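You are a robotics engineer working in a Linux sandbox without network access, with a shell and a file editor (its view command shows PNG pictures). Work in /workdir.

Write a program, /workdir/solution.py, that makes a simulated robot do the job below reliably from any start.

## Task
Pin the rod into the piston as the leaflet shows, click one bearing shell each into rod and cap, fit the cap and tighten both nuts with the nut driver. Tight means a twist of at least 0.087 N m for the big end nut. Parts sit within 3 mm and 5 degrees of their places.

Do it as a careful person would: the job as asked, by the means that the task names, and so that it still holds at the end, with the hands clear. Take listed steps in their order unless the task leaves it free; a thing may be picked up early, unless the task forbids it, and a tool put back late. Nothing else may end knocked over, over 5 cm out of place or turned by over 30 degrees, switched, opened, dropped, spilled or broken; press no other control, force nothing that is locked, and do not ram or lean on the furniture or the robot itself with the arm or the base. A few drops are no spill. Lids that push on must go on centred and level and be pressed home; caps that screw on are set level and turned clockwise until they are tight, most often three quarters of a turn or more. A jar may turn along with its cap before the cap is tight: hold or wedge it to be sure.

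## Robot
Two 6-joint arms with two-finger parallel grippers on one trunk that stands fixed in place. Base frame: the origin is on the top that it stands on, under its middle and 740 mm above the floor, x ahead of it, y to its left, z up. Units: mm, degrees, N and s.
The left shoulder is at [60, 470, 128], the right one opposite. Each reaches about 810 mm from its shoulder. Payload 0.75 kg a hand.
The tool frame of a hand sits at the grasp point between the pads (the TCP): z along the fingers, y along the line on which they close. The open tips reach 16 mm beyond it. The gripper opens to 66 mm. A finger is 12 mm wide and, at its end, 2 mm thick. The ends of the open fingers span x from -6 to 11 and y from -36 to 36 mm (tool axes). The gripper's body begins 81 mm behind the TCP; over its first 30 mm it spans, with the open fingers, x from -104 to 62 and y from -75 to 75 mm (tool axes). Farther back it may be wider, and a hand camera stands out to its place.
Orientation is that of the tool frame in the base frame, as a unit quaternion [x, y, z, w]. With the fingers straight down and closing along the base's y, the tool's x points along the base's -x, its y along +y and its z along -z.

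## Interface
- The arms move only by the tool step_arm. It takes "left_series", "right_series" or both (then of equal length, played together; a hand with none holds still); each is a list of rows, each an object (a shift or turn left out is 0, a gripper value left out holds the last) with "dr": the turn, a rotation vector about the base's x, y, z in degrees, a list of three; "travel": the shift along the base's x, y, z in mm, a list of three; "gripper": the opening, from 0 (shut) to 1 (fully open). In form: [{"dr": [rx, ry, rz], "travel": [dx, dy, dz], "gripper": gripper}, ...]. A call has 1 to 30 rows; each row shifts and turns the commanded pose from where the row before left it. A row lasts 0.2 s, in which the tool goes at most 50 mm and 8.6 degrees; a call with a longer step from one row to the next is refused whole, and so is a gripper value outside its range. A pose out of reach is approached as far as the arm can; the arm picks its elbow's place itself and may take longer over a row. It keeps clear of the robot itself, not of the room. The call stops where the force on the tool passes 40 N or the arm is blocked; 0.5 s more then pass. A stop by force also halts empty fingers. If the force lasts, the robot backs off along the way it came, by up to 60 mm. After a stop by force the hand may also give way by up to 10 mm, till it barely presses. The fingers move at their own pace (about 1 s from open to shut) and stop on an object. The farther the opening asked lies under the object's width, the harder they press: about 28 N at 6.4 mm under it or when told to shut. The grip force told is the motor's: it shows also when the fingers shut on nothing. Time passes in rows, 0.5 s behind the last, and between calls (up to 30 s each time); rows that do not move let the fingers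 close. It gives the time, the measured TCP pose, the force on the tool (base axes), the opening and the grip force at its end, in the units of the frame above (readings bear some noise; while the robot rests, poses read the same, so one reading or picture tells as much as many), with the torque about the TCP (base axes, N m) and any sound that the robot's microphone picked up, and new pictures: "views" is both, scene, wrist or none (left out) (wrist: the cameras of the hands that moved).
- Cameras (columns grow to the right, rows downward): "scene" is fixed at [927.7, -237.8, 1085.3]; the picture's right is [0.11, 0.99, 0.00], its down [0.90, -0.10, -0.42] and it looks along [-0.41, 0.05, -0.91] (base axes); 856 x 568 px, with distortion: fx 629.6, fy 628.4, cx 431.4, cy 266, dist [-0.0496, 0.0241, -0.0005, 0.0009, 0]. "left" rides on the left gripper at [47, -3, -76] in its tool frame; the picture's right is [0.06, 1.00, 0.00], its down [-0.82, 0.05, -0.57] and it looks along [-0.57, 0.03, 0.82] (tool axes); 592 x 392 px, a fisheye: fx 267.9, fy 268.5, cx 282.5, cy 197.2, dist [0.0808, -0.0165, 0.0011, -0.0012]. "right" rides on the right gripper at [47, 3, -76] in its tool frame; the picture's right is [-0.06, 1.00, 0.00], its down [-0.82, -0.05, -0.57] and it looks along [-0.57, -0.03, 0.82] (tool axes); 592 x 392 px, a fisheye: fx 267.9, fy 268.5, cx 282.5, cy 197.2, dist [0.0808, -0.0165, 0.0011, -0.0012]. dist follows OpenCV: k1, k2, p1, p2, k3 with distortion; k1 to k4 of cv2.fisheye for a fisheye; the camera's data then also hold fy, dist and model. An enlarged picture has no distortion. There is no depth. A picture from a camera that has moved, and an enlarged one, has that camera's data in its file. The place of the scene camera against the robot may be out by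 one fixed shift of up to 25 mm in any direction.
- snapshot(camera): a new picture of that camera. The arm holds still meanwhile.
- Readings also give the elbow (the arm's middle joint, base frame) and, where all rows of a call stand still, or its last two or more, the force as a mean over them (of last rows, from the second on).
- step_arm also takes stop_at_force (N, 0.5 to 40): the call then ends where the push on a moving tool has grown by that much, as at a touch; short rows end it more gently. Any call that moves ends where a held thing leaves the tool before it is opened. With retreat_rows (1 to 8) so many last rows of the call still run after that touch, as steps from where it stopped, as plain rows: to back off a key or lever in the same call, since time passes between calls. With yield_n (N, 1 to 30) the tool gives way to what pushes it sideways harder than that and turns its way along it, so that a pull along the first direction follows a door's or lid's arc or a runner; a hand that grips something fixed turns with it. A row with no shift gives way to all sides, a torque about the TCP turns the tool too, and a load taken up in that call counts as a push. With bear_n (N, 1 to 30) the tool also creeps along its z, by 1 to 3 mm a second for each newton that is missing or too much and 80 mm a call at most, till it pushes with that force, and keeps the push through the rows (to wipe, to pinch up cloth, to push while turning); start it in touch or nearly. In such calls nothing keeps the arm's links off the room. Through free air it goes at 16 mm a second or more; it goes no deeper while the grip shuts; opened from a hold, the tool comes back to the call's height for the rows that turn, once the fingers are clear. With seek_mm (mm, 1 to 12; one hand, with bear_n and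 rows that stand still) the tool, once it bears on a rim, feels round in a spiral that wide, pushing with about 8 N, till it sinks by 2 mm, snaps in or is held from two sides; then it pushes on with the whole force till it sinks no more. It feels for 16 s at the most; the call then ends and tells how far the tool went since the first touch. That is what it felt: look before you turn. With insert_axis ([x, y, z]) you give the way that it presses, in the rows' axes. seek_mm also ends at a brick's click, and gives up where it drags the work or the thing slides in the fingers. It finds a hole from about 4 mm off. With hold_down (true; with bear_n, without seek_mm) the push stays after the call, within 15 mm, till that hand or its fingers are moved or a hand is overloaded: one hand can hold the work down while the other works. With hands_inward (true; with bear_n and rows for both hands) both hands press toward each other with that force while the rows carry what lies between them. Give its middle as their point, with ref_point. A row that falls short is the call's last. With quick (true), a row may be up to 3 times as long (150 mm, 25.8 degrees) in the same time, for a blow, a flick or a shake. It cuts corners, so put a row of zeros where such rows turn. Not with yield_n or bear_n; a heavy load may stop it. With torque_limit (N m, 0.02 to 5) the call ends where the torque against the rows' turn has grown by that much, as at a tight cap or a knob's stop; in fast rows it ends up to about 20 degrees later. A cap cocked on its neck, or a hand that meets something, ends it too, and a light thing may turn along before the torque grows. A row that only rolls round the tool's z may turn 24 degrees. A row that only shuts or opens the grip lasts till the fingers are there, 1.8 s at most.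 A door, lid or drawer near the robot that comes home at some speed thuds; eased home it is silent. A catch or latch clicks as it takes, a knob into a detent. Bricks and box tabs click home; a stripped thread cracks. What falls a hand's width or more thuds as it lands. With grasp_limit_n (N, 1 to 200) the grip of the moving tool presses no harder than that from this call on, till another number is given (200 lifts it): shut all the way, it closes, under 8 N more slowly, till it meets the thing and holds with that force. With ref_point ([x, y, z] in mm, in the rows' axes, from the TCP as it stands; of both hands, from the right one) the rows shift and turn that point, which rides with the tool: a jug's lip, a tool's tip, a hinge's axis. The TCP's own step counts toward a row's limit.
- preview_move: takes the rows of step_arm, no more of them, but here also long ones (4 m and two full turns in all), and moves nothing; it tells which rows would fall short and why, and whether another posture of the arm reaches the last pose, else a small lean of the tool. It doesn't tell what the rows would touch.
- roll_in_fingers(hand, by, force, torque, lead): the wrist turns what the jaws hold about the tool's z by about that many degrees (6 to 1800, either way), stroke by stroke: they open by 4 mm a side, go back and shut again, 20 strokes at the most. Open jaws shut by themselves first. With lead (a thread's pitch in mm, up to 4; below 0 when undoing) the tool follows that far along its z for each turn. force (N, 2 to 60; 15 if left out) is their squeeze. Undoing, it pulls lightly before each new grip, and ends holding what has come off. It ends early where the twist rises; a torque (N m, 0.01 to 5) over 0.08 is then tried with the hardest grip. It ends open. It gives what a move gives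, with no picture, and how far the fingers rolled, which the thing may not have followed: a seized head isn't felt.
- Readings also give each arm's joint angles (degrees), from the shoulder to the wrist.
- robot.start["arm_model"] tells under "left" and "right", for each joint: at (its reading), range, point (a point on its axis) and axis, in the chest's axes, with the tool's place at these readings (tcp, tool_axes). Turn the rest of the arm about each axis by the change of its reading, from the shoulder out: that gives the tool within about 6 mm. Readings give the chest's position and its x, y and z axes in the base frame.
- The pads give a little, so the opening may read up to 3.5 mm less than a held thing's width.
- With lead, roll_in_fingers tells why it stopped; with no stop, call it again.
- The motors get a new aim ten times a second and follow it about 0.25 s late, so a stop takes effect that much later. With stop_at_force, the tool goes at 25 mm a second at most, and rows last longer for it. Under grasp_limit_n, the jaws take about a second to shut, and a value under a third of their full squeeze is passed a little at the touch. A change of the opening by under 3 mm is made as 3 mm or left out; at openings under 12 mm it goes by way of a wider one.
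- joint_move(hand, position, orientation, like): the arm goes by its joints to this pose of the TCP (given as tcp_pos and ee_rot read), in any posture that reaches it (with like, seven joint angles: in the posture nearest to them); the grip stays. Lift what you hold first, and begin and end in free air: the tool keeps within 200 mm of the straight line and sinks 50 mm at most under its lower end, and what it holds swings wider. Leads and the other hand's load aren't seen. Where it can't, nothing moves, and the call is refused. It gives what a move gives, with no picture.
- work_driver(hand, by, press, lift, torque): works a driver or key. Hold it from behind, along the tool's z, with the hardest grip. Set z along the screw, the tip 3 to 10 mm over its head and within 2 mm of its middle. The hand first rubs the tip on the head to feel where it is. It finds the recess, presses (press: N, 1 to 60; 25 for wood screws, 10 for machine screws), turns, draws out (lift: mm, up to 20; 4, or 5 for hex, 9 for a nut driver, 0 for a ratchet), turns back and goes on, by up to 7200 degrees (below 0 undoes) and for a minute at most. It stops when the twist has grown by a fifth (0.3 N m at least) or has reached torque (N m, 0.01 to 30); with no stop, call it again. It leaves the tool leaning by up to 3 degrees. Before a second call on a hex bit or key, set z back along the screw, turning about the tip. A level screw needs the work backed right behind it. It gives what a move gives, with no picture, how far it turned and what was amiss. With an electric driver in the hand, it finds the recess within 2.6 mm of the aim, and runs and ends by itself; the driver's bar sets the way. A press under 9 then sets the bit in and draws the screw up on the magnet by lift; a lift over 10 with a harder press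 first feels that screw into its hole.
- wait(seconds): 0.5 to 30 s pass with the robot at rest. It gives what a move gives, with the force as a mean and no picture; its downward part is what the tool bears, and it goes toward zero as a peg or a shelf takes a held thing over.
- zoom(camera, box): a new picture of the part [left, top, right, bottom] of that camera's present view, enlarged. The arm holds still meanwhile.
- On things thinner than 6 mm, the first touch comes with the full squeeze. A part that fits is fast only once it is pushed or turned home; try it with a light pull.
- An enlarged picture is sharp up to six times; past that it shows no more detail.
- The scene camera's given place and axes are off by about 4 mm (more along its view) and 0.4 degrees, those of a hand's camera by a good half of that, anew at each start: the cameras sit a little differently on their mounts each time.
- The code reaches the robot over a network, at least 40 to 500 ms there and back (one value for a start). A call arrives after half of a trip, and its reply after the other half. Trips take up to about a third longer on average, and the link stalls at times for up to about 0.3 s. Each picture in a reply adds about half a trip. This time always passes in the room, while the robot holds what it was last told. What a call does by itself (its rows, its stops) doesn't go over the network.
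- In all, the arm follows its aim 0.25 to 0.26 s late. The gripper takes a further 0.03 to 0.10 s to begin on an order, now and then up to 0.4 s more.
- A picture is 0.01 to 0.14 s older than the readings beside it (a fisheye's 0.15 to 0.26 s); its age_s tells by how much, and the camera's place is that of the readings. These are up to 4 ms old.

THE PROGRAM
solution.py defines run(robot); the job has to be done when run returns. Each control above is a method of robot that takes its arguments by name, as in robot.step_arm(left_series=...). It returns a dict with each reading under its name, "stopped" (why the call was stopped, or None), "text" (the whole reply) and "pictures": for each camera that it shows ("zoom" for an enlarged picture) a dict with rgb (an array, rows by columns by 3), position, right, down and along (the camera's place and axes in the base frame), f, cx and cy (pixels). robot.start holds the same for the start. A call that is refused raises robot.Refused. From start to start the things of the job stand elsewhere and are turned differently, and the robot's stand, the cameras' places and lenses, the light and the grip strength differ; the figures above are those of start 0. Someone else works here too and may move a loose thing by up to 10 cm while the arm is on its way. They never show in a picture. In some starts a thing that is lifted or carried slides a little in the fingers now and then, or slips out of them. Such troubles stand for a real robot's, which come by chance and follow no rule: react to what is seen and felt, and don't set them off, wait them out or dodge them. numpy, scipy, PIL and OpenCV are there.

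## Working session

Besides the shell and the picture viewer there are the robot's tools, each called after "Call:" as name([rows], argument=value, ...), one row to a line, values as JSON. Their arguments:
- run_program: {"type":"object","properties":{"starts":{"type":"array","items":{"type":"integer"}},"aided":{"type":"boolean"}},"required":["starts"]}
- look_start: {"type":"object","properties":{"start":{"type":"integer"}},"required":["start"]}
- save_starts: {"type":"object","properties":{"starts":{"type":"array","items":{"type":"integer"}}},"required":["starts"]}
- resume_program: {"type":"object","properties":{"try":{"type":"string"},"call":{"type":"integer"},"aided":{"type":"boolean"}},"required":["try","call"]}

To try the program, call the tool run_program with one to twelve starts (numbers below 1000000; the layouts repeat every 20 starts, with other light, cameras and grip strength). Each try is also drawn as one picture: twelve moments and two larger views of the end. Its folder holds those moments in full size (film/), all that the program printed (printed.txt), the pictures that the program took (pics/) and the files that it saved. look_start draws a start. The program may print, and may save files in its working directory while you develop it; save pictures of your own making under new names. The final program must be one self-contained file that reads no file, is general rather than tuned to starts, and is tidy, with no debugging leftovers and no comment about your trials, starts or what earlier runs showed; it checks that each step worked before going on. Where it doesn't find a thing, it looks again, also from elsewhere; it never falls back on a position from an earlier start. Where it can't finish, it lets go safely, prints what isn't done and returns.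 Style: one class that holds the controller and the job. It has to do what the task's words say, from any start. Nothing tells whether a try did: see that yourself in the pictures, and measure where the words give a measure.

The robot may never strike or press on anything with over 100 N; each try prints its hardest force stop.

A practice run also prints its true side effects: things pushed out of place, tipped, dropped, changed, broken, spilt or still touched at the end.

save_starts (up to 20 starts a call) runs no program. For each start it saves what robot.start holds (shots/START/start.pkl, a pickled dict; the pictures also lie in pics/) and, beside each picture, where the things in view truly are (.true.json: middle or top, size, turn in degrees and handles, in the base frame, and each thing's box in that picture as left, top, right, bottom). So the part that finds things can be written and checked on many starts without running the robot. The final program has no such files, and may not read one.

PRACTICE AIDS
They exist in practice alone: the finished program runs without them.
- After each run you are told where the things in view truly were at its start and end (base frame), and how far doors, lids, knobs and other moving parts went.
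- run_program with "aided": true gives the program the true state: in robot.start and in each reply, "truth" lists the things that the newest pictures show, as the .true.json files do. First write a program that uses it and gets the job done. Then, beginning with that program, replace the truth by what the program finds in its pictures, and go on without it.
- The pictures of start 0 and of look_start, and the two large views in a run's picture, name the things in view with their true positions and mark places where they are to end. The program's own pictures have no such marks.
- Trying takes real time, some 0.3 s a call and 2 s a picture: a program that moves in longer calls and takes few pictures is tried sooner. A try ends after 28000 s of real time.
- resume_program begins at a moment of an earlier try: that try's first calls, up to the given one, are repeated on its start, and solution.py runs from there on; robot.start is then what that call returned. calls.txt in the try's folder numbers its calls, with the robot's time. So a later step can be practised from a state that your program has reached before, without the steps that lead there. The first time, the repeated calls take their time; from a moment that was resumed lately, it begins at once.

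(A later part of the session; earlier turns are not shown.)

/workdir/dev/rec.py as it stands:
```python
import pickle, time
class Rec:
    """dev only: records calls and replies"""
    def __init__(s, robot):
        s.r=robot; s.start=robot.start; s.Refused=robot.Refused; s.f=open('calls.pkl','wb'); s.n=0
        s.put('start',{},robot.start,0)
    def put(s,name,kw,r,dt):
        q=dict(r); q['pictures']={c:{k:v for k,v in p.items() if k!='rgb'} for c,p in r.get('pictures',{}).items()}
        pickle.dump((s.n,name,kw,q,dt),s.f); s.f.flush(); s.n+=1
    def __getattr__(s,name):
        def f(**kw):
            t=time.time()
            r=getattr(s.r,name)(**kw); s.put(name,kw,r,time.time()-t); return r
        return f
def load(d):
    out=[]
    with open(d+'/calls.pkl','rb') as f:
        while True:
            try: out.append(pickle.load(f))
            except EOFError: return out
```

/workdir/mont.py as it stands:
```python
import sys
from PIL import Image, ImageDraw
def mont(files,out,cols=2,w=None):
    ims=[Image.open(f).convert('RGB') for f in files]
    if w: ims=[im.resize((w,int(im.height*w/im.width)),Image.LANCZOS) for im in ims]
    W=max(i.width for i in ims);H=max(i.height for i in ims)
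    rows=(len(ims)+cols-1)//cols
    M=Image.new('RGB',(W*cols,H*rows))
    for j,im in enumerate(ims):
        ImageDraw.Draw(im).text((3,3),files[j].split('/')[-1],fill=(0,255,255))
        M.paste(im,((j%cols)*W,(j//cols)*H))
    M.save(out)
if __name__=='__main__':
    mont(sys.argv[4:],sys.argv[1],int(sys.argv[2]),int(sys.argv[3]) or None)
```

```bash
cd /workdir; cat src/g_leaflet.py
```

```text
    # ------------------------------------------------------------ the steps of the leaflet

    def turn_piston(self):
        """Turns the piston round in its fixture, so that the open end of its bore faces the robot."""
        seat, way = HALVES[1], [20 * Z, 56 * Z - 54 * X]
        if self.sits("piston", seat, 2.5, 4):
            return
        side, _ = self.fetch("piston", way, [seat], way)
        self.travel(side, self.tool_for("piston", pose(way[1]) @ seat))
        self.look([side], ["piston"])
        self.glide(side, self.tool_for("piston", pose(24 * Z) @ seat))
        for _ in range(5):
            self.look([side, "scene"], ["piston"])
            self.bring("piston", pose(16.5 * Z) @ seat, -Z, [(0, 20, 15), (0, -20, 15)], 0.5)
            if all(self.advance("piston", pose(height * Z) @ seat, -Z) < 2.5 for height in (11, 5, -1)):
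                break
            self.advance("piston", pose(22 * Z) @ seat, Z)
            self.loosened("piston")
        else:
            raise Unfinished("the piston does not go into its fixture")
        self.let_go("piston", spread((0.6, 0.6, 0.4), (0.4, 0.4, 2)), seat)
        self.expect("piston", self.look([side, "scene"], ["piston"]))
        self.check(self.sits("piston", seat, 2.5, 4), "the piston does not sit in its fixture")

    def rod_seat(self):
        """Where the rod belongs: its small end at the piston's bore and its big end between the fixture's posts."""
        bore = apply(self.where("piston"), PIN_HEIGHT * Z)
        up = unit((PIN_HEIGHT + ROD_LENGTH) * Z - bore)
        across = unit(np.cross(up, 2 * X - self.where("piston")[:3, 0]))
        return frame(bore + ROD_LENGTH * up, np.cross(across, up), across, up)

    def rod_offset(self):
        """How far the rod's small end lies from the middle of the piston's bore, in the piston's axes."""
        return apply(inv(self.where("piston")) @ self.where("rod"), -ROD_LENGTH * Z) - PIN_HEIGHT * Z

    def set_rod(self):
        """Stands the rod in the piston, its small end between the bosses."""
        small_end = [(0, 8, -133), (0, -8, -133)]
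        if self.sits("rod", self.rod_seat() @ HALVES, 3, 3) and norm(self.rod_offset()[1:]) < 1.8:
            return
        side, k = self.fetch("rod", [42 * Z], self.rod_seat() @ HALVES, [42 * Z])

        def above(height):
            return pose(height * Z) @ self.rod_seat() @ HALVES[k]

        self.travel(side, self.tool_for("rod", above(44)))
        for _ in range(5):
            self.look([side, "scene"], ["rod", "piston"])
            self.bring("rod", above(35), -Z, small_end)
            if all(self.advance("rod", above(height), -Z) < 2.5 for height in (27, 19, 12, 5)):
                break
            self.advance("rod", above(40), Z)
            self.loosened("rod")
        else:
            raise Unfinished("the rod does not go into the piston")
        for attempt in range(5):
            self.look([side], ["rod", "piston"])
            self.bring("rod", above(2), -Z, small_end, 0.4)
            self.advance("rod", above(-1.5), -Z)
            self.bear(side)
            self.look([side], ["rod", "piston"])
            if abs(self.rod_offset()[1]) < 0.6 or attempt == 4:
                break
            self.advance("rod", above(5), Z)
        self.let_go("rod", spread(0.5, 0.4))
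        self.expect("rod", self.look([side, "scene"], ["rod", "piston"]))
        self.check(norm(self.rod_offset()[1:]) < 1.8, "the rod's small end is off the piston's bore")

    def insert_pin(self):
        """Slides the pin through the near boss and the rod."""
        rolls, before = pose(PIN_HEIGHT * Z) @ spin(0, range(0, 360, 5)), [-46 * X, 10 * Z - 52 * X]
        self.locate("pin")
        shift = self.offset("pin", self.where("piston") @ rolls[0])[0]
        if not self.holder("pin") and norm(shift[1:]) < 2.5 and shift[0] < 48:
            return self.put("pin", pose(shift[0] * X) @ rolls[0], spread((2, 0.1, 0.1), 0.1), "piston")
        side, k = self.fetch("pin", [25 * Z], self.where("piston") @ pose(15 * X) @ rolls, before)

        def out_by(distance):
            return self.where("piston") @ pose(distance * X) @ rolls[k]

        self.travel(side, self.tool_for("pin", pose(before[1]) @ out_by(15)))
        for _ in range(6):
            self.look([side, "scene"], ["pin", "piston", "rod"])
            self.move(side, self.tool_for("pin", out_by(62)))
            self.look([side], ["pin", "piston"])
            self.bring("pin", out_by(58.5), X, [-28 * X])
            if self.feed("pin", [out_by(d) for d in (56, 53.5, 50)], X, (0, 1, 3)):
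                if self.feed("pin", [out_by(d) for d in (45, 41, 37, 33, 27, 21, 15)], X, (0, 2, 4, 6, 8)):
                    break
            self.glide(side, self.tool_for("pin", out_by(64)), 6)
            self.loosened("pin")
            self.jolt(0.5, 0.1)
        else:
            raise Unfinished("the pin does not go into its bore")
        out = self.offset("pin", out_by(0))[0, 0]
        self.let_go("pin", spread((3, 0.1, 0.1), 0.1), pose(out * X) @ rolls[k], "piston")

    def push_pin(self):
        """Pushes the pin home with the shut fingertips."""
        tips = pokes((27, 0, PIN_HEIGHT - 1), -X, range(34, 56, 4), range(160, 201, 10))
        side, T = self.handier({side: self.grip_costs(side, "piston", tips, [self.where("piston")], [-24 * X])[0]
                                for side in SIDES}, tips.poses)
        self.travel(side, self.where("piston") @ pose((self.things["pin"].pose[0, 3] + 10) * X) @ T, gap=0)
        for attempt in range(5):
            seen = self.look([side], ["pin", "piston"])
            out = self.things["pin"].pose[0, 3]
            if attempt and seen and out < 1.4:
                return
            self.settle(side, self.where("piston") @ pose((max(out, 0) + 2) * X) @ T, X, 0.8)
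            out = self.shove(side, self.where("piston") @ T, X, 3, 11)
            self.bear(side)
            self.move(side, self.where("piston") @ pose((out + 13) * X) @ T)
            self.put("pin", pose((out + 0.7, 0, PIN_HEIGHT)), spread((2, 0.1, 0.1), 0.1), "piston")
            self.unsettle("piston", spread((0.5, 0.5, 0.05), (0.1, 0.1, 1)))
            self.jolt(0.5, 0.1)
        raise Unfinished("the pin does not go home")

    def rattle_rod(self, kept):
        """Notes that the pinned rod, and the cap on it, may have shifted in their play; kept is what is still known."""
        self.rattle("rod", pose(SPLIT_FACE * Z), spread((0.9, 0.9, 0.15), (0.4, 0.4, 0.8)), kept)
        if self.things["cap"].parent == "rod":
            self.rattle("cap", pose(0.2 * Z) @ spin(0, 180), spread((0.25, 0.25, 0.3), (0.4, 0.2, 0.3)), kept)

    def fit_shell(self, name, host):
        """Clicks a bearing shell into the rod or the cap."""
        if host == "rod":
            self.rattle_rod(0.3)

        def lies_in(shift, turn):
            return self.sits(name, self.where(host) @ HALVES, shift, turn)

        if not lies_in(2.5, 7):
            self.lay_shell(name, host)
            self.check(lies_in(2.5, 7), f"the {name} lies askew in the {host}")
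        self.attach(name, host)
        self.press_shell(name, host)
        self.check(lies_in(2.5, 5) if self.clicked else lies_in(0.5, 2), f"the {name} does not click into the {host}")
        self.rattle(name, np.eye(4), spread(0.15, 0.3), 0.3)
        self.clicked = False

    def lay_shell(self, name, host):
        side, k = self.fetch(name, [25 * Z], self.where(host) @ pose(9 * Z) @ HALVES, [33 * Z])

        def above(height):
            return self.where(host) @ pose(height * Z) @ HALVES[k]

        self.travel(side, self.tool_for(name, above(42)))
        self.look([side, "scene"], [name, host])
        self.glide(side, self.tool_for(name, above(22)))
        self.expect(name, self.look([side], [name, host]) or self.look([side, "scene"], [name]))
        self.bring(name, above(14), -Z, [(0, 20, -10), (0, -20, -10)])
        self.advance(name, above(9), -Z)
        self.clicked = False
        self.let_go(name, spread((1, 0.2, 0.5), (4, 1, 1)), pose(0.6 * Z) @ HALVES[k], host)
        self.expect(name, self.look([side, "scene"], [name, host]))

    def press_shell(self, name, host):
        """Presses a shell down into its bore, harder and harder, till it clicks."""
        side, T = self.point_at(host, (0, 0, -SHELL_BORE), range(15, 61, 5))
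        self.look([side], [host])
        self.settle(side, pose(3 * Z) @ self.where(host) @ T, -Z, 0.8)
        for force in (0, 8, 14, 19, 24, 29):
            if self.move(side, pose(-1 * Z) @ self.where(host) @ T, -force * Z)["stopped"] or self.clicked:
                break
        self.bear(side)
        self.move(side, pose(20 * Z) @ self.where(host) @ T)
        self.rattle(name, np.eye(4), spread((0.8, 0.3, 0.5), (1.5, 0.7, 0.7)), 0)
        self.unsettle(host, spread((0.5, 0.5, 0.1), 0.3))
        self.jolt(0.5, 0.1)
        self.expect(name, self.look([side, "scene"], [name, host]))

    def fit_cap(self):
        """Turns the cap over and lowers it over the studs."""
        seats, holes = spin(0, 180) @ HALVES, [(0, STUD_Y, 0), (0, -STUD_Y, 0)]
        if self.sits("cap", self.where("rod") @ seats, 2, 2):
            return self.attach("cap", "rod")
        side, k = self.fetch("cap", [38 * Z], self.where("rod") @ pose(5 * Z) @ seats, [35 * Z])

        def above(height):
            return self.where("rod") @ pose(height * Z) @ seats[k]

        def height():
            return apply(inv(self.where("rod")) @ self.where("cap"), holes)[:, 2].max()

        self.travel(side, self.tool_for("cap", above(STUD_TOP + 18)))
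        for _ in range(6):
            self.rattle_rod(0.7)
            self.look([side, "scene"], ["cap", "rod"])
            self.move(side, self.tool_for("cap", above(STUD_TOP + 8)))
            self.look([side], ["cap", "rod"])
            self.bring("cap", above(STUD_TOP + 2), -Z, holes, 0.45)
            self.advance("cap", above(STUD_TOP - 5), -Z)
            self.loosened("cap")
            if self.look([side, "scene"], ["cap", "rod"]) and height() < STUD_TOP - 2.5:
                break
            self.advance("cap", above(STUD_TOP + 8), Z)
            self.loosened("cap")
        else:
            raise Unfinished("the cap does not go over the studs")
        self.feed("cap", [above(height) for height in (20, 14, 8, 1)], -Z, (0, 2, 4))
        self.let_go("cap", spread((0.3, 0.3, 2), (1, 0.5, 0.5)), seats[k], "rod")
        self.expect("cap", self.look([side, "scene"], ["cap", "rod"]))
        self.check(height() < 2.5, "the cap does not sit on the rod")

    def stud(self, end, height=0):
        """The frame on the stud at the rod's end towards y (end 1) or away from it (-1), so far above the split face."""
        T = self.where("rod")
        return T @ spin(2, 180 * (T[0, 0] < 0)) @ pose((0, end * STUD_Y, height))

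    def height(self, name):
        """How far above the rod's split face a thing is."""
        return self.offset(name, self.where("rod"))[0, 2]

    def on_stud(self, name, end, height, doubt):
        """Notes that a thing stands upright on a stud, turned as it is."""
        yaw = flattened(inv(self.stud(end)) @ self.where(name))[:3, :3]
        self.put(name, inv(self.where("rod")) @ self.stud(end, height) @ frame(0 * Z, *yaw.T), doubt, "rod")

    def look_at_stud(self, cameras, end, names, kept=0.7, turned=()):
        """Looks at the named things on or over a stud."""
        self.rattle_rod(kept)
        box = box_points(np.array([(-20, 20, -22, 22, -5, 125 if "driver" in names else 46)]), 999)
        return self.look(cameras, [*names, "cap"], apply(self.stud(end) @ pose(-8 * end * Y), box), ("board", "rod"), turned)

    def left_on_stud(self, name, end):
        """Looks whether a nut that has left the fingers sits on the stud."""
        last, side = self.where(name), self.look_over(self.stud(end, STUD_TOP)[:3, 3], 70)
        self.on_stud(name, end, STUD_TOP - 1, spread((0.2, 0.2, 0.6), 0.5))
        seen = self.look_at_stud([side, "scene"] if side else ["scene"], end, [name], 0, [name])
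        if not seen:
            self.put(name, last, spread(1, 1))
        return seen

    def start_nut(self, name, end):
        """Sets a nut on a stud and gives it its first part of a turn with the fingers."""
        if name not in self.things or not self.holder(name):
            if name in self.things and self.height(name) > 0 and self.left_on_stud(name, end):
                return self.lost.discard(name)
            self.lost.add(name)
        side, _ = self.fetch(name, [20 * Z], self.stud(end, STUD_TOP) @ spin(2, range(0, 60, 10)), [15 * Z])
        _, T, angle = self.widest_arc([side], self.stud(end, STUD_TOP), [inv(self.things[name].pose)], 18, ["rod"])
        yaw = flattened(T @ self.things[name].pose)[:3, :3]

        def above(height):
            return self.stud(end, STUD_TOP + height) @ frame(0 * Z, *yaw.T) @ spin(2, -0.15 * angle)

        self.travel(side, self.tool_for(name, above(14)))
        self.expect(name, self.look_at_stud([side], end, [name]) or self.look_at_stud([side, "scene"], end, [name]))
        for _ in range(6):
            self.move(side, self.tool_for(name, above(6)))
            self.expect(name, self.look_at_stud([side, "scene"], end, [name]))
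            self.bring(name, above(2.5), -Z, [(0, 0, 0)], 0.45)
            self.advance(name, above(-2), -Z)
            self.loosened(name)
            seen = self.look_at_stud([side, "scene"], end, [name])
            shift = self.offset(name, above(0))[0]
            if seen and shift[2] < -0.3 and norm(shift[:2]) < 1.5:
                break
        else:
            raise Unfinished(f"the {name} does not take to its stud")
        T = inv(self.stud(end)) @ self.tool_for(name, above(-1.5))
        self.play(side, self.commands(side, self.orbit(side, self.stud(end), T, 0.8 * angle, 4.5)))
        self.on_stud(name, end, STUD_TOP - 1.2, spread((0.1, 0.1, 0.4), 0.2))
        self.draw_back(side)
        self.expect(name, self.look_at_stud([side, "scene"], end, [name], 0.3, [name]))

    def fetch_driver(self, places):
        """Takes the driver out of its holder or off a nut."""
        self.locate("driver")
        on_nut = self.where("driver")[2, 3] > SPLIT_FACE
        return self.fetch("driver", [(18 if on_nut else 38) * Z], places, [15 * Z])

    def seat_driver(self, name, end):
        """Stands the driver on a nut."""
        sockets = spin(2, 30) @ SIXTHS
        side, k = self.fetch_driver(self.where(name) @ sockets)

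        def above(height):
            return self.where(name) @ pose((NUT_HEIGHT + height) * Z) @ sockets[k]

        def sinks(depth):
            self.advance("driver", above(-depth), -Z)
            self.loosened("driver")
            seen = self.look_at_stud([side, "scene"], end, ["driver"])
            return seen and self.offset("driver", above(-depth))[0, 2] < 2.6

        self.travel(side, self.tool_for("driver", above(13)))
        self.look_at_stud([side, "scene"], end, ["driver"], 0.3, ["driver"])
        for attempt in range(6):
            self.move(side, self.tool_for("driver", above(5)))
            self.unsettle(name, spread((0.05, 0.05, 0.2), 0))
            self.look_at_stud([side, "scene"], end, [name, "driver"], 0.7, [name, "driver"] if attempt else [name])
            k = np.argmin([norm(self.offset("driver", self.where(name) @ T)[1]) for T in sockets])
            self.bring("driver", above(1.8), -Z, [(0, 0, 0)], 0.35)
            if sinks(4.5) and sinks(SOCKET_DEPTH + 1):
                break
        else:
            self.move(side, self.tool_for("driver", above(13)))
            raise Unfinished(f"the driver does not go onto the {name}")
        self.on_stud("driver", end, self.height(name) + NUT_HEIGHT - SOCKET_DEPTH, spread((0.15, 0.15, 0.4), (0.3, 0.3, 3)))
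        self.draw_back(side)

    def tighten(self, name, end):
        """Turns the driver on a nut, stroke by stroke, till the nut sits on the cap and the handle slips in the fingers.

        The squeeze of the fingers sets the twist at which it slips.
        """
        if "driver" in self.lost or self.holder("driver") or norm(self.offset("driver", self.stud(end))[0, :2]) > 5:
            self.seat_driver(name, end)
        tools = hand_poses((0, 0, 57), range(50, 71, 5), 0, 0, 9)
        side, T, arc = self.widest_arc(SIDES, self.stud(end, CAP_BOSS + 4), tools, 44, ["driver"])
        self.park(OTHER[side])

        def centre():
            return self.stud(end, self.height("driver"))

        def turn(angle, count):
            """Makes so many strokes; returns by how much the driver stayed behind them, up to a sixth of a turn."""
            for _ in range(count):
                self.expect("driver", self.stroke(side, centre(), T, angle, TWIST_GRIP, 44) > 24)
                self.things["driver"].pose = self.things["driver"].pose @ screwed(angle)
            expected = self.where("driver")
            self.on_stud("driver", end, self.height("driver"), spread((0.15, 0.15, 0.15 + 0.05 * count), 0.3))
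            self.jolt(0.6, 0.1)
            self.expect("driver", self.look_at_stud([side, "scene"], end, ["driver"], 0.5, ["driver"]))
            self.put(name, self.things["driver"].pose @ pose((SOCKET_DEPTH - NUT_HEIGHT) * Z, 30 * Z), spread(0.3, 0.2), "rod")
            return (self.offset("driver", expected)[1, 2] + 10) % 60 - 10

        self.travel(side, backed(centre() @ T, 35), gap=44)
        self.arms[side].grip = self.handling["driver"].finals[0]
        turn(0, 0)
        self.glide(side, centre() @ T)
        stalls = 0
        for _ in range(30):
            left = (self.height("driver") + SOCKET_DEPTH - NUT_HEIGHT - CAP_BOSS) / PITCH * 360
            if left > arc + 90 and not stalls:
                stalls = int(turn(arc, int(np.clip((left - 90) / arc, 1, 4))) > 20)
            else:
                stalls = stalls + 1 if turn(min(arc, 40), 1) > min(arc, 40) / 2 else 0
            if stalls == 2:
                break
        self.draw_back(side)
        self.check(stalls == 2 and left < 500, f"the {name} does not get tight")

    def stow_driver(self):
        """Puts the driver back into its holder."""
        seats = pose(HOMES["driver"]) @ spin(2, range(0, 360, 15))
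        if self.sits("driver", seats, 3, 12):
            return
        side, k = self.fetch_driver(pose(5 * Z) @ seats)

        def above(height):
            return pose(height * Z) @ seats[k]

        self.travel(side, self.tool_for("driver", above(HOLDER_DEPTH + 14)))
        for _ in range(5):
            self.look([side, "scene"], ["driver"])
            self.move(side, self.tool_for("driver", above(HOLDER_DEPTH + 6)))
            self.look([side], ["driver"])
            self.bring("driver", above(HOLDER_DEPTH + 2), -Z, [(0, 0, 0)])
            if all(self.advance("driver", above(height), -Z) < 2.6 for height in (25, 17, 9, 1)):
                break
            self.glide(side, self.tool_for("driver", above(HOLDER_DEPTH + 8)))
            self.loosened("driver")
        else:
            raise Unfinished("the driver does not go into its holder")
        self.let_go("driver", HOME_DOUBTS["driver"], seats[k])
        self.expect("driver", self.look([side, "scene"], ["driver"]))

    # ------------------------------------------------------------ the whole job

    def prepare(self):
        """Finds the board, the leaflet and the nuts, and learns how the arms and their cameras are off."""
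        view = self.view("scene")
        self.find_board(view)
        self.find_leaflet(view)
        self.spot_nuts(view)
        for side in SIDES:
            self.find_mount(side, self.robot.start["pictures"][side])
            self.park(side)
        for side in SIDES:
            self.calibrate(side)
        self.backdrop = Record(picture=self.view("scene").picture, parts=[self.corners(name) for name in HOMES])

    def steps(self):
        """What has to be done, in the leaflet's order."""
        yield "finding the parts", self.prepare
        yield "turning the piston's open side to the robot", self.turn_piston
        yield "setting the rod into the piston", self.set_rod
        yield "putting the pin in", self.insert_pin
        yield "pushing the pin home", self.push_pin
        yield "clicking a shell into the rod", functools.partial(self.fit_shell, "shell 2", "rod")
        yield "clicking a shell into the cap", functools.partial(self.fit_shell, "shell 1", "cap")
        yield "fitting the cap", self.fit_cap
        nuts = sorted(NUTS, key=lambda name: -self.where(name)[1, 3] if name in self.things else 0)
        for step, text in ((self.start_nut, "starting"), (self.tighten, "tightening")):
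            for name, end in zip(nuts, (1, -1)):
                yield f"{text} the {name}", functools.partial(step, name, end)
        yield "putting the driver back", self.stow_driver

    def recover(self):
        """Frees the hands after a mishap, and sees whether the board or the leaflet has moved."""
        for side, arm in self.arms.items():
            self.command(side, self.holding(side, arm.posture).clip(*(JOINT_ENDS + [0.1, -0.1]).T))
            if arm.grip and not self.load(side):
                self.draw_back(side)
        for name in filter(None, map(self.load, SIDES)):
            self.pull_free(name)
        if "leaflet" in self.things:
            for side in SIDES:
                if not self.load(side):
                    self.park(side)
            self.follow_board()
            self.find_leaflet(self.view("scene"))

    def withdraw(self):
        """Puts down what the hands still hold, and takes them clear."""
        for side in SIDES:
            if self.load(side):
                self.lay_aside(self.load(side))
            self.park(side)

    def attempt(self, step, tries):
        """Does a step, and again after a mishap; returns what went wrong in the end, or None."""
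        trouble = None
        for _ in range(tries):
            try:
                if trouble:
                    self.recover()
                return step()
            except (Unfinished, self.robot.Refused) as error:
                hopeless = isinstance(error, Missing) and str(error) == trouble
                trouble = str(error) or "a call was refused"
                print(f"Trouble: {trouble}.")
                if hopeless:
                    break
        return trouble

    def run(self):
        steps = self.steps()
        for text, step in steps:
            if self.attempt(step, 8):
                print("Not done:", ", ".join([text] + [text for text, _ in steps]) + ".")
                break
        else:
            print("The rod is pinned into the piston, both shells and the cap are in, and both nuts are tight.")
        if self.attempt(self.withdraw, 4):
            print("The hands could not be taken clear.")


def run(robot):
    PistonJob(robot).run()
```

```bash
cd /workdir; cat /tmp/p40.py; cat dev/dv.py; grep -E "=== STEP|TROUBLE|SOUND|STOP|FAIL|located|NONE|choose" runs/066_start43/log.txt | tail -30; ls runs/066_start43 | grep -v look_ | head -30
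```

```text
import sys,re; sys.path.insert(0,'/workdir/dev')
from off import *
def test(run,ck,last_n):
    d='/workdir/runs/'+run; J=offline(f'{d}/ck_s{ck+1}.pkl'); J.overlays=False; J.time_limit=9999; J.log=lambda *a:None
    L=open(d+'/log.txt').read().split('\n'); num=lambda l:int(l[1:].split()[0])
    a=[num(l) for l in L if f'=== STEP {ck} ' in l][0]; b=[num(l) for l in L if f'=== STEP {ck+1} ' in l][0]
    looks=[l for k,l in enumerate(L) if ' look ' in l and 'stroke' in L[k-1] and a<num(l)<b][-last_n:]
    P={p['call']:(p,last) for p,n,kw,last in runpics(d,[num(l)-k for l in looks for k in (0,1)])}
    end=1 if ck==10 else -1; things,doubt=J.things,J.doubt
    for l in looks:
        n=num(l); last=P[n][1]; J.things={k:Record(**vars(v)) for k,v in things.items()}; J.doubt=doubt.copy()
        for s in SIDES: J.note_posture(s,read_posture(last,s)); J.arms[s].gap=last[s+'_finger_gap']; J.things[s].shape=hand_shape(round(J.arms[s].gap))
        V=[Record(picture=P[k][0],carrier=P[k][0]['cam']+' camera',mount=np.eye(4)) for k in (n-1,n)]
        J.jolt(1,0.2); J.rattle_rod(0.5); J.on_stud('driver',end,J.height('driver'),spread((0.15,0.15,0.5),(0.3,0.3,3)))
        J.recognise(V,['cap','driver'],('board','rod'),least=0.4)
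        J.on_stud('driver',end,J.height('driver'),spread((0.15,0.15,0.2),(0.3,0.3,SIG)))
        T=J.things['driver'].pose; out=[]
        for y in range(0,60,STEP):
            J.things['driver'].pose=T@spin(2,y); r=J.match(V,['driver','cap'],('board','rod'),1) if FULL else J.match(V,['driver'],(),1)
            out.append((y,y+twist_of(inv(J.things['driver'].pose)@r.poses['driver'])[5],r.score,*r.match['driver']))
        s=max(o[2] for o in out)
        print(run,n,re.search(r'driver:\S+',l).group(),' | '.join('%3.0f %4.0f %.2f/%d'%(o[1],o[2]-s,o[3],o[4]) for o in out))
SIG,STEP,FULL=eval(sys.argv[2])
for a in eval(sys.argv[1]): test(*a)
"""dev wrapper: logging, checkpoints, overlays"""
import pickle, time, os, glob
from tools import *
from rec import Rec
import core
np.set_printoptions(precision=2,suppress=True,linewidth=200)
def describe(T):
    z=T[:3,2]; return 'tilt %.0f head %.0f'%(np.degrees(np.arccos(np.clip(-z[2],-1,1))),np.degrees(np.arctan2(z[1],z[0])))+' x '+str(T[:3,0])+' at '+str(T[:3,3].round(0))
class Dev(PistonJob):
    overlays=True; time_limit=2300
    def log(s,*a):
        with open('log.txt','a') as f: print(f'[{s.robot.n-1} t{getattr(s,"t",0):.0f}]',*a,file=f)
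    def take_in(s,r):
        s.t=r['t']; s.reply=r
        if s.t>s.time_limit: s.log('TIME LIMIT'); raise TimeoutError('dev time limit')
        for l in r.get('text','').split('\n'):
            if any(w in l for w in ('sound','click','thud','crack','heard')): s.log('SOUND',l,repr(r.get('heard')))
        if r.get('stopped'): s.log('STOP',r['stopped'])
        return super().take_in(r)
    def match(s,*a,**o):
        s.last_fit=super().match(*a,**o); return s.last_fit
    def draw(s,views,names,marks,f=None,tag=''):
        th={n:Record(**vars(t)) for n,t in s.things.items()}
        if f:
            for n in f.poses: th[n].pose=f.poses[n]
        for v in views:
            order=[*names,*marks]; order+=[n for n in th if th[n].shape is not None and n not in order]
            B=[(th[n].shape if n in (*names,*marks) else blind(th[n].shape),world_pose(th,n)) for n in order]
            im=np.concatenate([v.picture['rgb'],overlay(v.picture,world_pose(th,v.carrier),B,1,6)],1)
            Image.fromarray(im).save(f'look_{s.robot.n-1:04d}_{v.carrier.split()[0]}{tag}.jpg',quality=88)
    def recognise(s,views,names,marks=('board',),**o):
        t=time.process_time(); ok=super().recognise(views,names,marks,**o); f=s.last_fit
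        s.log('look',' '.join(v.carrier.split()[0] for v in views),'ok' if not ok and f.share>0.6 else 'FAIL',' '.join(f'{n}:{a:.2f}/{b}' for n,(a,b) in f.match.items()),f'{time.process_time()-t:.1f}s')
        for k,n in enumerate(f.poses):
            if n!='scene camera' and np.abs(f.twists[6*k:6*k+6]).max()>0.6: s.log('     ',n,f.twists[6*k:6*k+6])
        if s.overlays: s.draw(views,names,marks,f)
        return ok
    def rediscover(s,views,name,*a,**o):
        t=time.process_time(); b=s.things.get(name); ok=super().rediscover(views,name,*a,**o)
        s.log('rediscover',name,ok,twist_of(inv(b.pose)@s.things[name].pose) if ok and b else '',f'{time.process_time()-t:.1f}s')
        if s.overlays and s.things.get(name): s.draw(views,[name],('board',),None,'_re')
        return ok
    def settle(s,side,goal,*a,**o):
        n=s.robot.n; m=super().settle(side,goal,*a,**o); s.log('settle',side,f'{m:.2f} in {s.robot.n-n}'); return m
    def fingers(s,side,gap,*a,**o):
        g=super().fingers(side,gap,*a,**o); s.log('fingers',side,gap,'->',g,'force',s.reply[side+'_gripper_force']); return g
    def move(s,side,goal,push=None):
        a=s.arms[side]; aim=s.posture(side,goal); moves=aim-a.posture
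        r=super().move(side,goal,push)
        if push is not None and np.any(push): s.log('   push',push,'miss',s.miss(side,goal,PAD),'at',apply(s.things[side].pose,PAD),'F',r[side+'_ft_force'])
        with open('moves.pkl','ab') as f: pickle.dump(dict(n=s.robot.n-1,side=side,aim=aim,moves=moves,push=push,cmd=posture_for(side,a.command),q=a.posture,bias=a.bias,play=a.play,held=[n for n in PARTS if n in s.things and s.holder(n)==side]),f)
        return r
    def choose(s,name,*a,**o):
        t=time.process_time(); c=super().choose(name,*a,**o)
        if c is None: s.log('choose',name,'NONE 0.0',f'{time.process_time()-t:.1f}s'); return c
        s.log('choose',name,c.side[0]+(c.go.func.__name__[0] if c.go else 'd'),round(float(c.costs.min()),1),c.grip.width,describe(s.where(name)@c.grip.poses[c.costs.argmin()]),f'{time.process_time()-t:.1f}s'); return c
    def advance(s,name,T,way,*a,**o):
        r=super().advance(name,T,way,*a,**o); s.log('advance',name,'to',T[:3,3],'short %.1f'%r,'off',twist_of(inv(T)@s.where(name))); return r
    def travel(s,side,goal,*a,**o):
        t=time.process_time(); n=s.robot.n; super().travel(side,goal,*a,**o); s.log('travel',side,describe(s.things[side].pose),f'{time.process_time()-t:.1f}s')
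    def save(s,tag):
        d={k:v for k,v in vars(s).items() if k not in('robot','reply','models','last_fit','handling')}
        pickle.dump(d,open(f'ck_{tag}.pkl','wb')); s.log('checkpoint',tag)
    done=0; stop_at=99
    def steps(s):
        for k,(text,step) in enumerate(super().steps()):
            if s.done<=k<s.stop_at: s.log('=== STEP',k,text); yield text,step
    def attempt(s,step,tries):
        def logged():
            try: return step()
            except Exception as e:
                import traceback; s.log('TROUBLE',repr(e),' < '.join(f'{f.name}:{f.lineno}' for f in traceback.extract_tb(e.__traceback__)[::-1][:5])); raise
        r=super().attempt(logged,tries)
        if not r and step!=s.withdraw: s.done+=1; s.save(f's{s.done}')
        return r
    def offset(s,name,T):
        o=super().offset(name,T)
        if norm(o[1])<15 and norm(o[0])<30: s.log('   offset',name,o.ravel())
        return o
    def rod_offset(s): o=super().rod_offset(); s.log('   rod offset',o); return o
    def stroke(s,side,centre,T,angle,*a):
        g=super().stroke(side,centre,T,angle,*a); s.log('stroke',angle,'gap',g); return g
    def widest_arc(s,*a):
        r=super().widest_arc(*a); s.log('arc',r[0],describe(r[1]),r[2]); return r
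    def follow_board(s):
        b=s.arms['left'].base; super().follow_board(); s.log('follow_board',twist_of(b@inv(s.arms['left'].base)))
    def inspect(s,name,place):
        s.log('inspect',name,np.round(place)); return super().inspect(name,place)
    def shift_nut(s,name,*a):
        s.log('shift',name,s.where(name)[:3,3]); r=super().shift_nut(name,*a); s.log('shifted',r,s.where(name)[:3,3]); return r
    def sift(s,side,name,gap,angles,poses_for,costs_of):
        t=time.process_time(); r=super().sift(side,name,gap,angles,poses_for,costs_of); T=poses_for(r[2])[0]; s.log('sift',name,side,gap,'%.1f'%r[0],r[2][0].round(),describe(T),s.posture(side,T).round(),f'{time.process_time()-t:.1f}s'); return r
    def locate(s,name):
        l=name in s.lost; super().locate(name)
        if l: s.log('located',name,twist_of(s.where(name)))
    def off(s,side,goal): return twist_of(inv(goal)@s.things[side].pose)
    def shot(s,camera,points=None,tag=''):
        v=s.view(camera,points); Image.fromarray(v.picture['rgb']).save(f'shot_{s.robot.n-1:04d}_{camera}{tag}.jpg',quality=90); return v
def begin(robot,ck=None):
    robot=Rec(robot); J=Dev(robot)
    if ck:
        d=pickle.load(open(ck,'rb')); vars(J).update(d)
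        robot.n=int([l for l in open(os.path.dirname(ck)+'/log.txt') if l.strip().endswith('checkpoint '+os.path.basename(ck)[3:-4])][0][1:].split()[0])+1
        for a in J.arms.values():
            if np.shape(getattr(a,'friction_doubt',0))!=(12,12): a.friction_doubt=FRICTION_DOUBT; a.bias=a.bias*0; a.play=a.play*0
        for n in J.things:
            if n in J.models: J.things[n].shape=J.models[n].shape
    return J
[583 t746] look right scene FAIL board:0.66/387 shell 1:0.51/298 1.5s
[585 t746] look right scene FAIL board:0.66/386 shell 1:0.53/306 1.5s
[585 t746] TROUBLE Unfinished('the shell 1 is not where it should be') miss_thing:1202 < expect:1856 < grasp:1832 < fetch:2075 < lay_shell:2409
[595 t764] located shell 1 [  34.61 -264.14   38.51    0.01    0.    -68.71]
[595 t764] choose shell 1 rh 7.0 2.5 tilt 48 head 80 x [-0.58  0.6   0.56] at [  18. -287.   34.] 0.5s
[600 t774] look right FAIL board:0.36/20 shell 1:0.49/163 0.6s
[602 t774] look right FAIL board:0.32/17 shell 1:0.55/184 0.6s
[605 t777] look right scene FAIL board:0.65/383 shell 1:0.51/291 1.3s
[607 t777] look right scene FAIL board:0.64/377 shell 1:0.54/302 1.4s
[607 t777] TROUBLE Unfinished('the shell 1 is not where it should be') miss_thing:1202 < expect:1856 < grasp:1832 < fetch:2075 < lay_shell:2409
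[618 t793] located shell 1 [  26.17 -263.88   15.    152.66  -95.35    0.02]
[618 t793] choose shell 1 rh 7.2 20.4 tilt 10 head 26 x [-0.88 -0.43 -0.17] at [  28. -263.   48.] 0.1s
[623 t802] look right FAIL board:0.29/24 shell 1:0.17/25 0.6s
[625 t802] look right FAIL board:0.30/24 shell 1:0.16/23 0.6s
[628 t805] look right scene FAIL board:0.67/440 shell 1:0.28/79 1.1s
[630 t805] look right scene FAIL board:0.66/435 shell 1:0.27/77 1.2s
[630 t805] TROUBLE Unfinished('the shell 1 is not where it should be') miss_thing:1202 < expect:1856 < grasp:1832 < fetch:2075 < lay_shell:2409
[642 t825] located shell 1 [  25.9  -263.8    15.    151.63  -96.99    0.  ]
[642 t825] choose shell 1 rh 7.2 20.4 tilt 10 head 25 x [-0.89 -0.41 -0.17] at [  27. -263.   48.] 0.1s
[648 t838] look right FAIL board:0.31/25 shell 1:0.19/28 0.6s
[650 t838] look right FAIL board:0.31/25 shell 1:0.18/26 0.7s
[653 t841] look right scene FAIL board:0.66/433 shell 1:0.28/80 1.1s
[655 t841] look right scene FAIL board:0.66/433 shell 1:0.29/83 1.2s
[655 t841] TROUBLE Unfinished('the shell 1 is not where it should be') miss_thing:1202 < expect:1856 < grasp:1832 < fetch:2075 < lay_shell:2409
[655 t841] === STEP 7 fitting the cap
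[655 t841] === STEP 8 starting the nut 1
[655 t841] === STEP 9 starting the nut 2
[655 t841] === STEP 10 tightening the nut 1
[655 t841] === STEP 11 tightening the nut 2
[655 t841] === STEP 12 putting the driver back
calls.pkl
calls.txt
ck_s1.pkl
ck_s2.pkl
ck_s3.pkl
ck_s4.pkl
ck_s5.pkl
ck_s6.pkl
film
film.png
log.txt
moves.pkl
pics
printed.txt
solution.py
```

```bash
cd /workdir; cat /tmp/p16.py; cat /tmp/p41.py; cat dev/off.py
```

```text
import sys; sys.path.insert(0,'/workdir/dev')
from dry import *
import io,contextlib
dice=np.random.default_rng(int(sys.argv[2]) if len(sys.argv)>2 else 0)
STEP={'piston':1,'rod':2,'pin':3,'shell 2':5,'shell 1':6,'cap':7,'nut 1':8,'driver':12}
for name in sys.argv[1].split(','):
  for ri,(rest,_) in enumerate(RESTS[name.split()[0]]):
    for rep in range(int(sys.argv[3]) if len(sys.argv)>3 else 4):
        k=int(dice.integers(20)); J=dry(k); a=STEP[name]
        if a>1: J.things['piston'].pose=spin(2,180)
        if a>2: J.things['rod'].pose=pose(166*Z)
        if a>7: J.put('cap',spin(0,180),spread(1,1),'rod')
        while True:
            p=dice.uniform((-160,-250,0),(110,250,0)); T=pose(p+15*Z,(0,0,dice.uniform(0,360)))@rest
            if clearance(T[None],J.body(name),J.surroundings('left',['right','ground',name]),9)[0]>5: break
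        J.put(name,T,spread(1,1)); t=time.time(); res='ok'
        step={1:J.turn_piston,2:J.set_rod,3:J.insert_pin,5:lambda:J.lay_shell(name,'rod'),6:lambda:J.lay_shell(name,'cap'),7:J.fit_cap,8:lambda:J.start_nut(name,1),12:J.stow_driver}[a]
        try: res=J.attempt(step,4) or 'ok'
        except Unfinished as e: res='!! '+str(e)
        print(name,'rest',ri,'lay',k,p[:2].round(),'yaw %.0f'%turn_of(T@inv(rest))[2],res,f'{time.time()-t:.0f}s','|'.join(' '.join(l.split()[len(name.split())+1:][:2]) for l in J.lines if l.startswith('choose')),flush=True)
import sys; sys.path.insert(0,'/workdir/dev')
from off import *
J=offline('/workdir/runs/064_start45/ck_s2.pkl')
J.put('rod',pose((-82.9,-183.7,172.5),(13.3,3.5,-81.8)),spread(1,1))
for s in SIDES: J.note_posture(s,PARKING[s].copy())
print(J.on_ground('rod'),J.corners('rod')[:,2].min())
p=J.choose('rod',[25*Z],J.rod_seat()@HALVES,[42*Z])
kinds=[g for g in J.handling['rod'].relays]
for side in SIDES:
    for g in kinds: print(side,g.width,J.skewed_grip(side,'rod',g).cost)
"""offline job from a checkpoint or a saved start"""
from dv import *
class Fake:
    n=0
    class Refused(Exception): pass
    def __init__(s,start): s.start=start
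    def snapshot(s,camera): return s.start
def fresh(start):
    os.chdir('/tmp'); J=Dev(Fake(pickle.load(open(f'/workdir/shots/{start}/start.pkl','rb')))); J.log=lambda *a:print(*a); return J
def offline(ck,start=0):
    J=fresh(start); vars(J).update(pickle.load(open(ck,'rb')))
    for a in J.arms.values():
        a.snags=getattr(a,"snags",[])
    for n in J.things:
        if n in J.models: J.things[n].shape=J.models[n].shape
    return J
def layout(k):
    """surveyed and parked"""
    f=f'/workdir/dev/cache/lay{k}.pkl'
    if not os.path.exists(f):
        J=fresh(k); v=J.view('scene'); J.find_board(v); J.find_leaflet(v); J.spot_nuts(v); print([J.where(n)[:3,3] for n in NUTS if n in J.things]); os.makedirs('/workdir/dev/cache',exist_ok=True)
        pickle.dump((J.where('leaflet'),J.things['scene camera'].pose,J.arms['left'].base),open(f,'wb'))
    J=fresh(k); L,C,B=pickle.load(open(f,'rb'))
    J.things['leaflet']=Record(pose=L,parent=None,shape=J.models['leaflet'].shape); J.put('scene camera',C,spread(1,0.1))
    B=inv(BOARD[k])
    for side in SIDES: J.arms[side].base=B; J.note_posture(side,PARKING[side].copy())
    return J
def why(J,side,T,gap,name):
    a=J.arms[side]; B=J.surroundings(side,(OTHER[side],name)); q=J.posture(side,T)
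    r=np.minimum(q-JOINT_RANGE[:,0],JOINT_RANGE[:,1]-q)
    return 'room %.0f(j%d) hand %.1f arm %.0f'%(r.min(),r.argmin(),clearance(T[None],hand_body(gap),B,30)[0],arm_clearance(side,q+a.offsets,a.base,B,60)[0])
def stage(J,n):
    """things as after step n"""
    J.things['piston'].pose=spin(2,180)
    if n>=2: J.things['rod'].pose=pose(166*Z)
    if n>=3: J.put('pin',pose(46*Z),spread(1,1),'piston')
    if n>=4: J.put('shell 1',np.eye(4),spread(1,1),'rod')
    if n>=5: J.put('shell 2',np.eye(4),spread(1,1),'cap')
    if n>=6: J.things['cap'].pose=pose(166*Z)@spin(0,180)
    return J
```

```bash
cd /workdir; grep -nE "located|TROUBLE|rediscover|inspect| look " runs/066_start43/log.txt | sed -n '/shell 1/,$p' | awk -F'[][ ]' '$2>=455' | cut -c1-150 | head -70; grep -n "def runpics" -A25 dev/tools.py; grep -n "RESTS" -B2 -A16 src/b_models.py | head -60
```

```text
281:[459 t543] look right ok board:0.80/4 shell 1:0.91/228 0.1s
284:[460 t547] TROUBLE Unfinished('the shell 1 slipped out of the fingers') miss_thing:1202 < take_in:1193 < take_in:19 < play:1544 < follow:1582
287:[468 t557] look scene ok board:0.94/1489 0.0s
290:[472 t564] look right ok piston:0.55/17 board:0.87/527 driver:1.00/13 cap:0.66/21 0.0s
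291:[474 t564] rediscover shell 1 False  3.5s
292:[474 t564] inspect shell 1 [ -11. -170.  159.]
294:[477 t572] look right ok board:0.81/612 driver:0.53/9 0.0s
295:[478 t572] rediscover shell 1 False  0.4s
296:[479 t572] rediscover shell 1 False  0.4s
299:[484 t590] look right ok piston:0.75/80 board:0.89/791 0.0s
300:[486 t590] rediscover shell 1 False  3.9s
302:[488 t598] inspect shell 1 [  15 -270   20]
304:[491 t604] look right ok piston:0.69/25 board:0.87/635 cap:0.78/14 0.0s
305:[492 t604] rediscover shell 1 True [  65.17  -69.85 -139.8     7.91    1.54  -61.18] 0.4s
306:[492 t604] located shell 1 [  35.13 -263.65   38.51    0.02   -0.01  -70.09]
309:[495 t613] look right ok board:0.86/274 0.0s
310:[497 t614] look right FAIL board:0.33/22 shell 1:0.53/178 0.7s
312:[499 t614] look scene ok board:0.95/1500 0.0s
315:[499 t614] look right FAIL board:0.33/21 shell 1:0.56/189 0.7s
317:[502 t617] look right scene FAIL board:0.66/405 shell 1:0.49/284 1.5s
319:[504 t617] look scene ok board:0.95/1504 0.0s
322:[504 t617] look right scene FAIL board:0.66/404 shell 1:0.55/313 1.5s
324:[504 t617] TROUBLE Unfinished('the shell 1 is not where it should be') miss_thing:1202 < expect:1856 < grasp:1832 < fetch:2075 < lay_shell:2409
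326:[509 t627] look scene ok board:0.94/1506 0.0s
328:[510 t627] inspect shell 1 [  35. -264.   26.]
330:[513 t634] look right ok piston:0.75/24 board:0.91/703 cap:0.71/15 0.0s
331:[514 t634] rediscover shell 1 True [-0.05  0.93 -0.01 -0.04  0.01  2.53] 0.4s
332:[514 t634] located shell 1 [  35.98 -263.29   38.5    -0.01    0.02  -67.56]
335:[517 t643] look right ok board:0.89/288 0.0s
336:[519 t645] look right FAIL board:0.37/20 shell 1:0.50/170 0.8s
338:[521 t645] look scene ok board:0.95/1502 0.0s
341:[521 t645] look right FAIL board:0.67/36 shell 1:0.58/193 0.8s
343:[524 t648] look right scene FAIL board:0.68/405 shell 1:0.52/298 1.7s
345:[526 t648] look scene ok board:0.94/1501 0.0s
348:[526 t648] look right scene FAIL board:0.68/406 shell 1:0.52/295 1.8s
350:[526 t648] TROUBLE Unfinished('the shell 1 is not where it should be') miss_thing:1202 < expect:1856 < grasp:1832 < fetch:2075 < lay_shell:2409
352:[531 t659] look scene ok board:0.94/1504 0.0s
354:[532 t659] inspect shell 1 [  36. -263.   26.]
356:[535 t666] look right ok piston:0.79/27 board:0.88/681 cap:0.77/17 0.1s
357:[536 t666] rediscover shell 1 False  0.4s
358:[537 t666] rediscover shell 1 True [-0.54  1.24 -0.    0.05 -0.03 -3.09] 0.4s
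359:[537 t666] located shell 1 [  36.92 -262.31   38.5     0.02   -0.04  -70.66]
362:[540 t676] look right ok board:0.85/276 0.0s
363:[542 t678] look right FAIL board:0.55/31 shell 1:0.52/172 0.7s
365:[544 t678] look scene ok board:0.94/1496 0.0s
368:[544 t678] look right FAIL board:0.37/19 shell 1:0.57/189 0.7s
370:[547 t680] look right scene FAIL board:0.65/404 shell 1:0.53/300 1.6s
372:[549 t680] look scene ok board:0.95/1501 0.0s
375:[549 t680] look right scene FAIL board:0.67/418 shell 1:0.51/292 1.6s
377:[549 t680] TROUBLE Unfinished('the shell 1 is not where it should be') miss_thing:1202 < expect:1856 < grasp:1832 < fetch:2075 < lay_shell:2409
379:[554 t691] look scene ok board:0.95/1508 0.0s
381:[555 t691] inspect shell 1 [  37. -262.   26.]
383:[558 t698] look right ok piston:0.81/29 board:0.89/693 cap:0.79/19 0.0s
384:[559 t698] rediscover shell 1 False  0.4s
385:[560 t698] rediscover shell 1 False  0.4s
388:[565 t715] look right ok piston:0.76/26 board:0.93/711 driver:1.00/4 cap:0.60/18 0.1s
389:[567 t715] rediscover shell 1 False  8.1s
391:[569 t727] inspect shell 1 [  15 -270   20]
393:[572 t733] look right ok piston:0.60/21 board:0.87/647 cap:0.80/16 0.0s
394:[573 t733] rediscover shell 1 True [ 1.96 -2.62  0.01 -0.03  0.03  5.95] 0.3s
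395:[573 t733] located shell 1 [  35.1  -265.04   38.51    0.01    0.01  -64.7 ]
398:[576 t742] look right ok board:0.88/284 0.0s
399:[578 t743] look right FAIL board:0.31/18 shell 1:0.53/182 0.6s
401:[580 t743] look scene ok board:0.95/1504 0.0s
404:[580 t743] look right FAIL board:0.30/17 shell 1:0.59/206 0.6s
406:[583 t746] look right scene FAIL board:0.66/387 shell 1:0.51/298 1.5s
408:[585 t746] look scene ok board:0.94/1503 0.0s
411:[585 t746] look right scene FAIL board:0.66/386 shell 1:0.53/306 1.5s
413:[585 t746] TROUBLE Unfinished('the shell 1 is not where it should be') miss_thing:1202 < expect:1856 < grasp:1832 < fetch:2075 < lay_shell:2409
415:[590 t756] look scene ok board:0.94/1507 0.0s
31:def runpics(d,only=None):
32-    """[(picture, call name, kwargs, last reply with readings)] in order"""
33-    files=sorted(glob.glob(d+'/pics/*.png'),key=lambda f:int(os.path.basename(f).split('_')[0])); out=[]; last=None; used={}
34-    for n,name,kw,r,dt in load(d):
35-        if 'left_tcp_pos' in r: last=r
36-        for c in r['pictures']:
37-            fs=[f for f in files if f.endswith('_'+c+'.png')]; i=used.get(c,0); used[c]=i+1
38-            if only is not None and n not in only: continue
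39-            p=loadpic(fs[i]); p['cam']=kw.get('camera',c); p['call']=n; out.append((p,name,kw,last))
40-    return out
161-
162-ON_SIDE = spin(1, 90)
163:RESTS = {  # the poses in which a part lies on flat ground, each with the turn after which it looks the same
164-    "piston": [(pose(-BOARD_TOP * Z), 180)], "rod": [(pose((52, 0, 10)) @ ON_SIDE, 360)],
165-    "pin": [(pose(9 * Z, -90 * Z), 180), (pose(28 * Z, -90 * Y), 1)],
166-    "cap": [(pose((14, 0, 10)) @ ON_SIDE, 360), (spin(0, 180), 180), (pose(29 * Z), 180)],
167-    "shell": [(pose((14, 0, 10.2)) @ ON_SIDE, 360), (spin(0, 180), 180), (pose(23.5 * Z), 180)],
168-    "driver": [(pose((0, 55, 13.8), 90 * X), 360)], "nut": [(np.eye(4), 60), (pose((0, -4.5, 5), 90 * Z) @ ON_SIDE, 180)]}
169-LEAFLET_LEAN = pose((96, 0, 1), (0, -29.5, 0))
170-
171-
172-# ---------------------------------------------------------------- the hand, in the tool's axes
173-
174-PAD = np.array([3.3, 0, 16.1])
175-FINGER_SECTIONS = [(16.1, -1.6, 8.2, 0, 0.8), (0, -7.3, 11.3, 1.7, 7.1), (-25, -16.4, 16.4, 4.3, 19.7),
176-                   (-40, -21.8, 19, 5.8, 26), (-46, -24, 24, 6.4, 42), (-76, -30, 22, 9, 42)]
177-FINGER_EDGES = [((8.23, 0.05, 16.43), (-1.6, -0.19, 15.83)), ((-1.6, -0.19, 15.83), (-19.2, 4.72, -32.8)),
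178-                ((9.48, -0.06, 13.9), (15.86, 17.55, -20.9)), ((1.7, 1.9, -2.2), (-10.5, 5.24, -36.3)),
179-                ((2.1, 1.86, -1.8), (6.01, 4.0, -22.6)), ((9.0, 0.5, 12.3), (15.3, 4.08, -20.9))]
```

```bash
cd /workdir; ls runs/066_start43/look_050*; python mont.py pics/m.png 1 900 runs/066_start43/look_0502_right.jpg runs/066_start43/look_0502_scene.jpg; grep -n "shell" runs/066_start43/printed.txt | tail -3
```

```text
runs/066_start43/look_0502_right.jpg
runs/066_start43/look_0502_scene.jpg
runs/066_start43/look_0504_right.jpg
runs/066_start43/look_0504_scene.jpg
runs/066_start43/look_0509_scene.jpg
7:Trouble: the shell 1 is not where it should be.
8:Trouble: the shell 1 is not where it should be.
9:Not done: clicking a shell into the cap, fitting the cap, starting the nut 1, starting the nut 2, tightening the nut 1, tightening the nut 2, putting the driver back.
```

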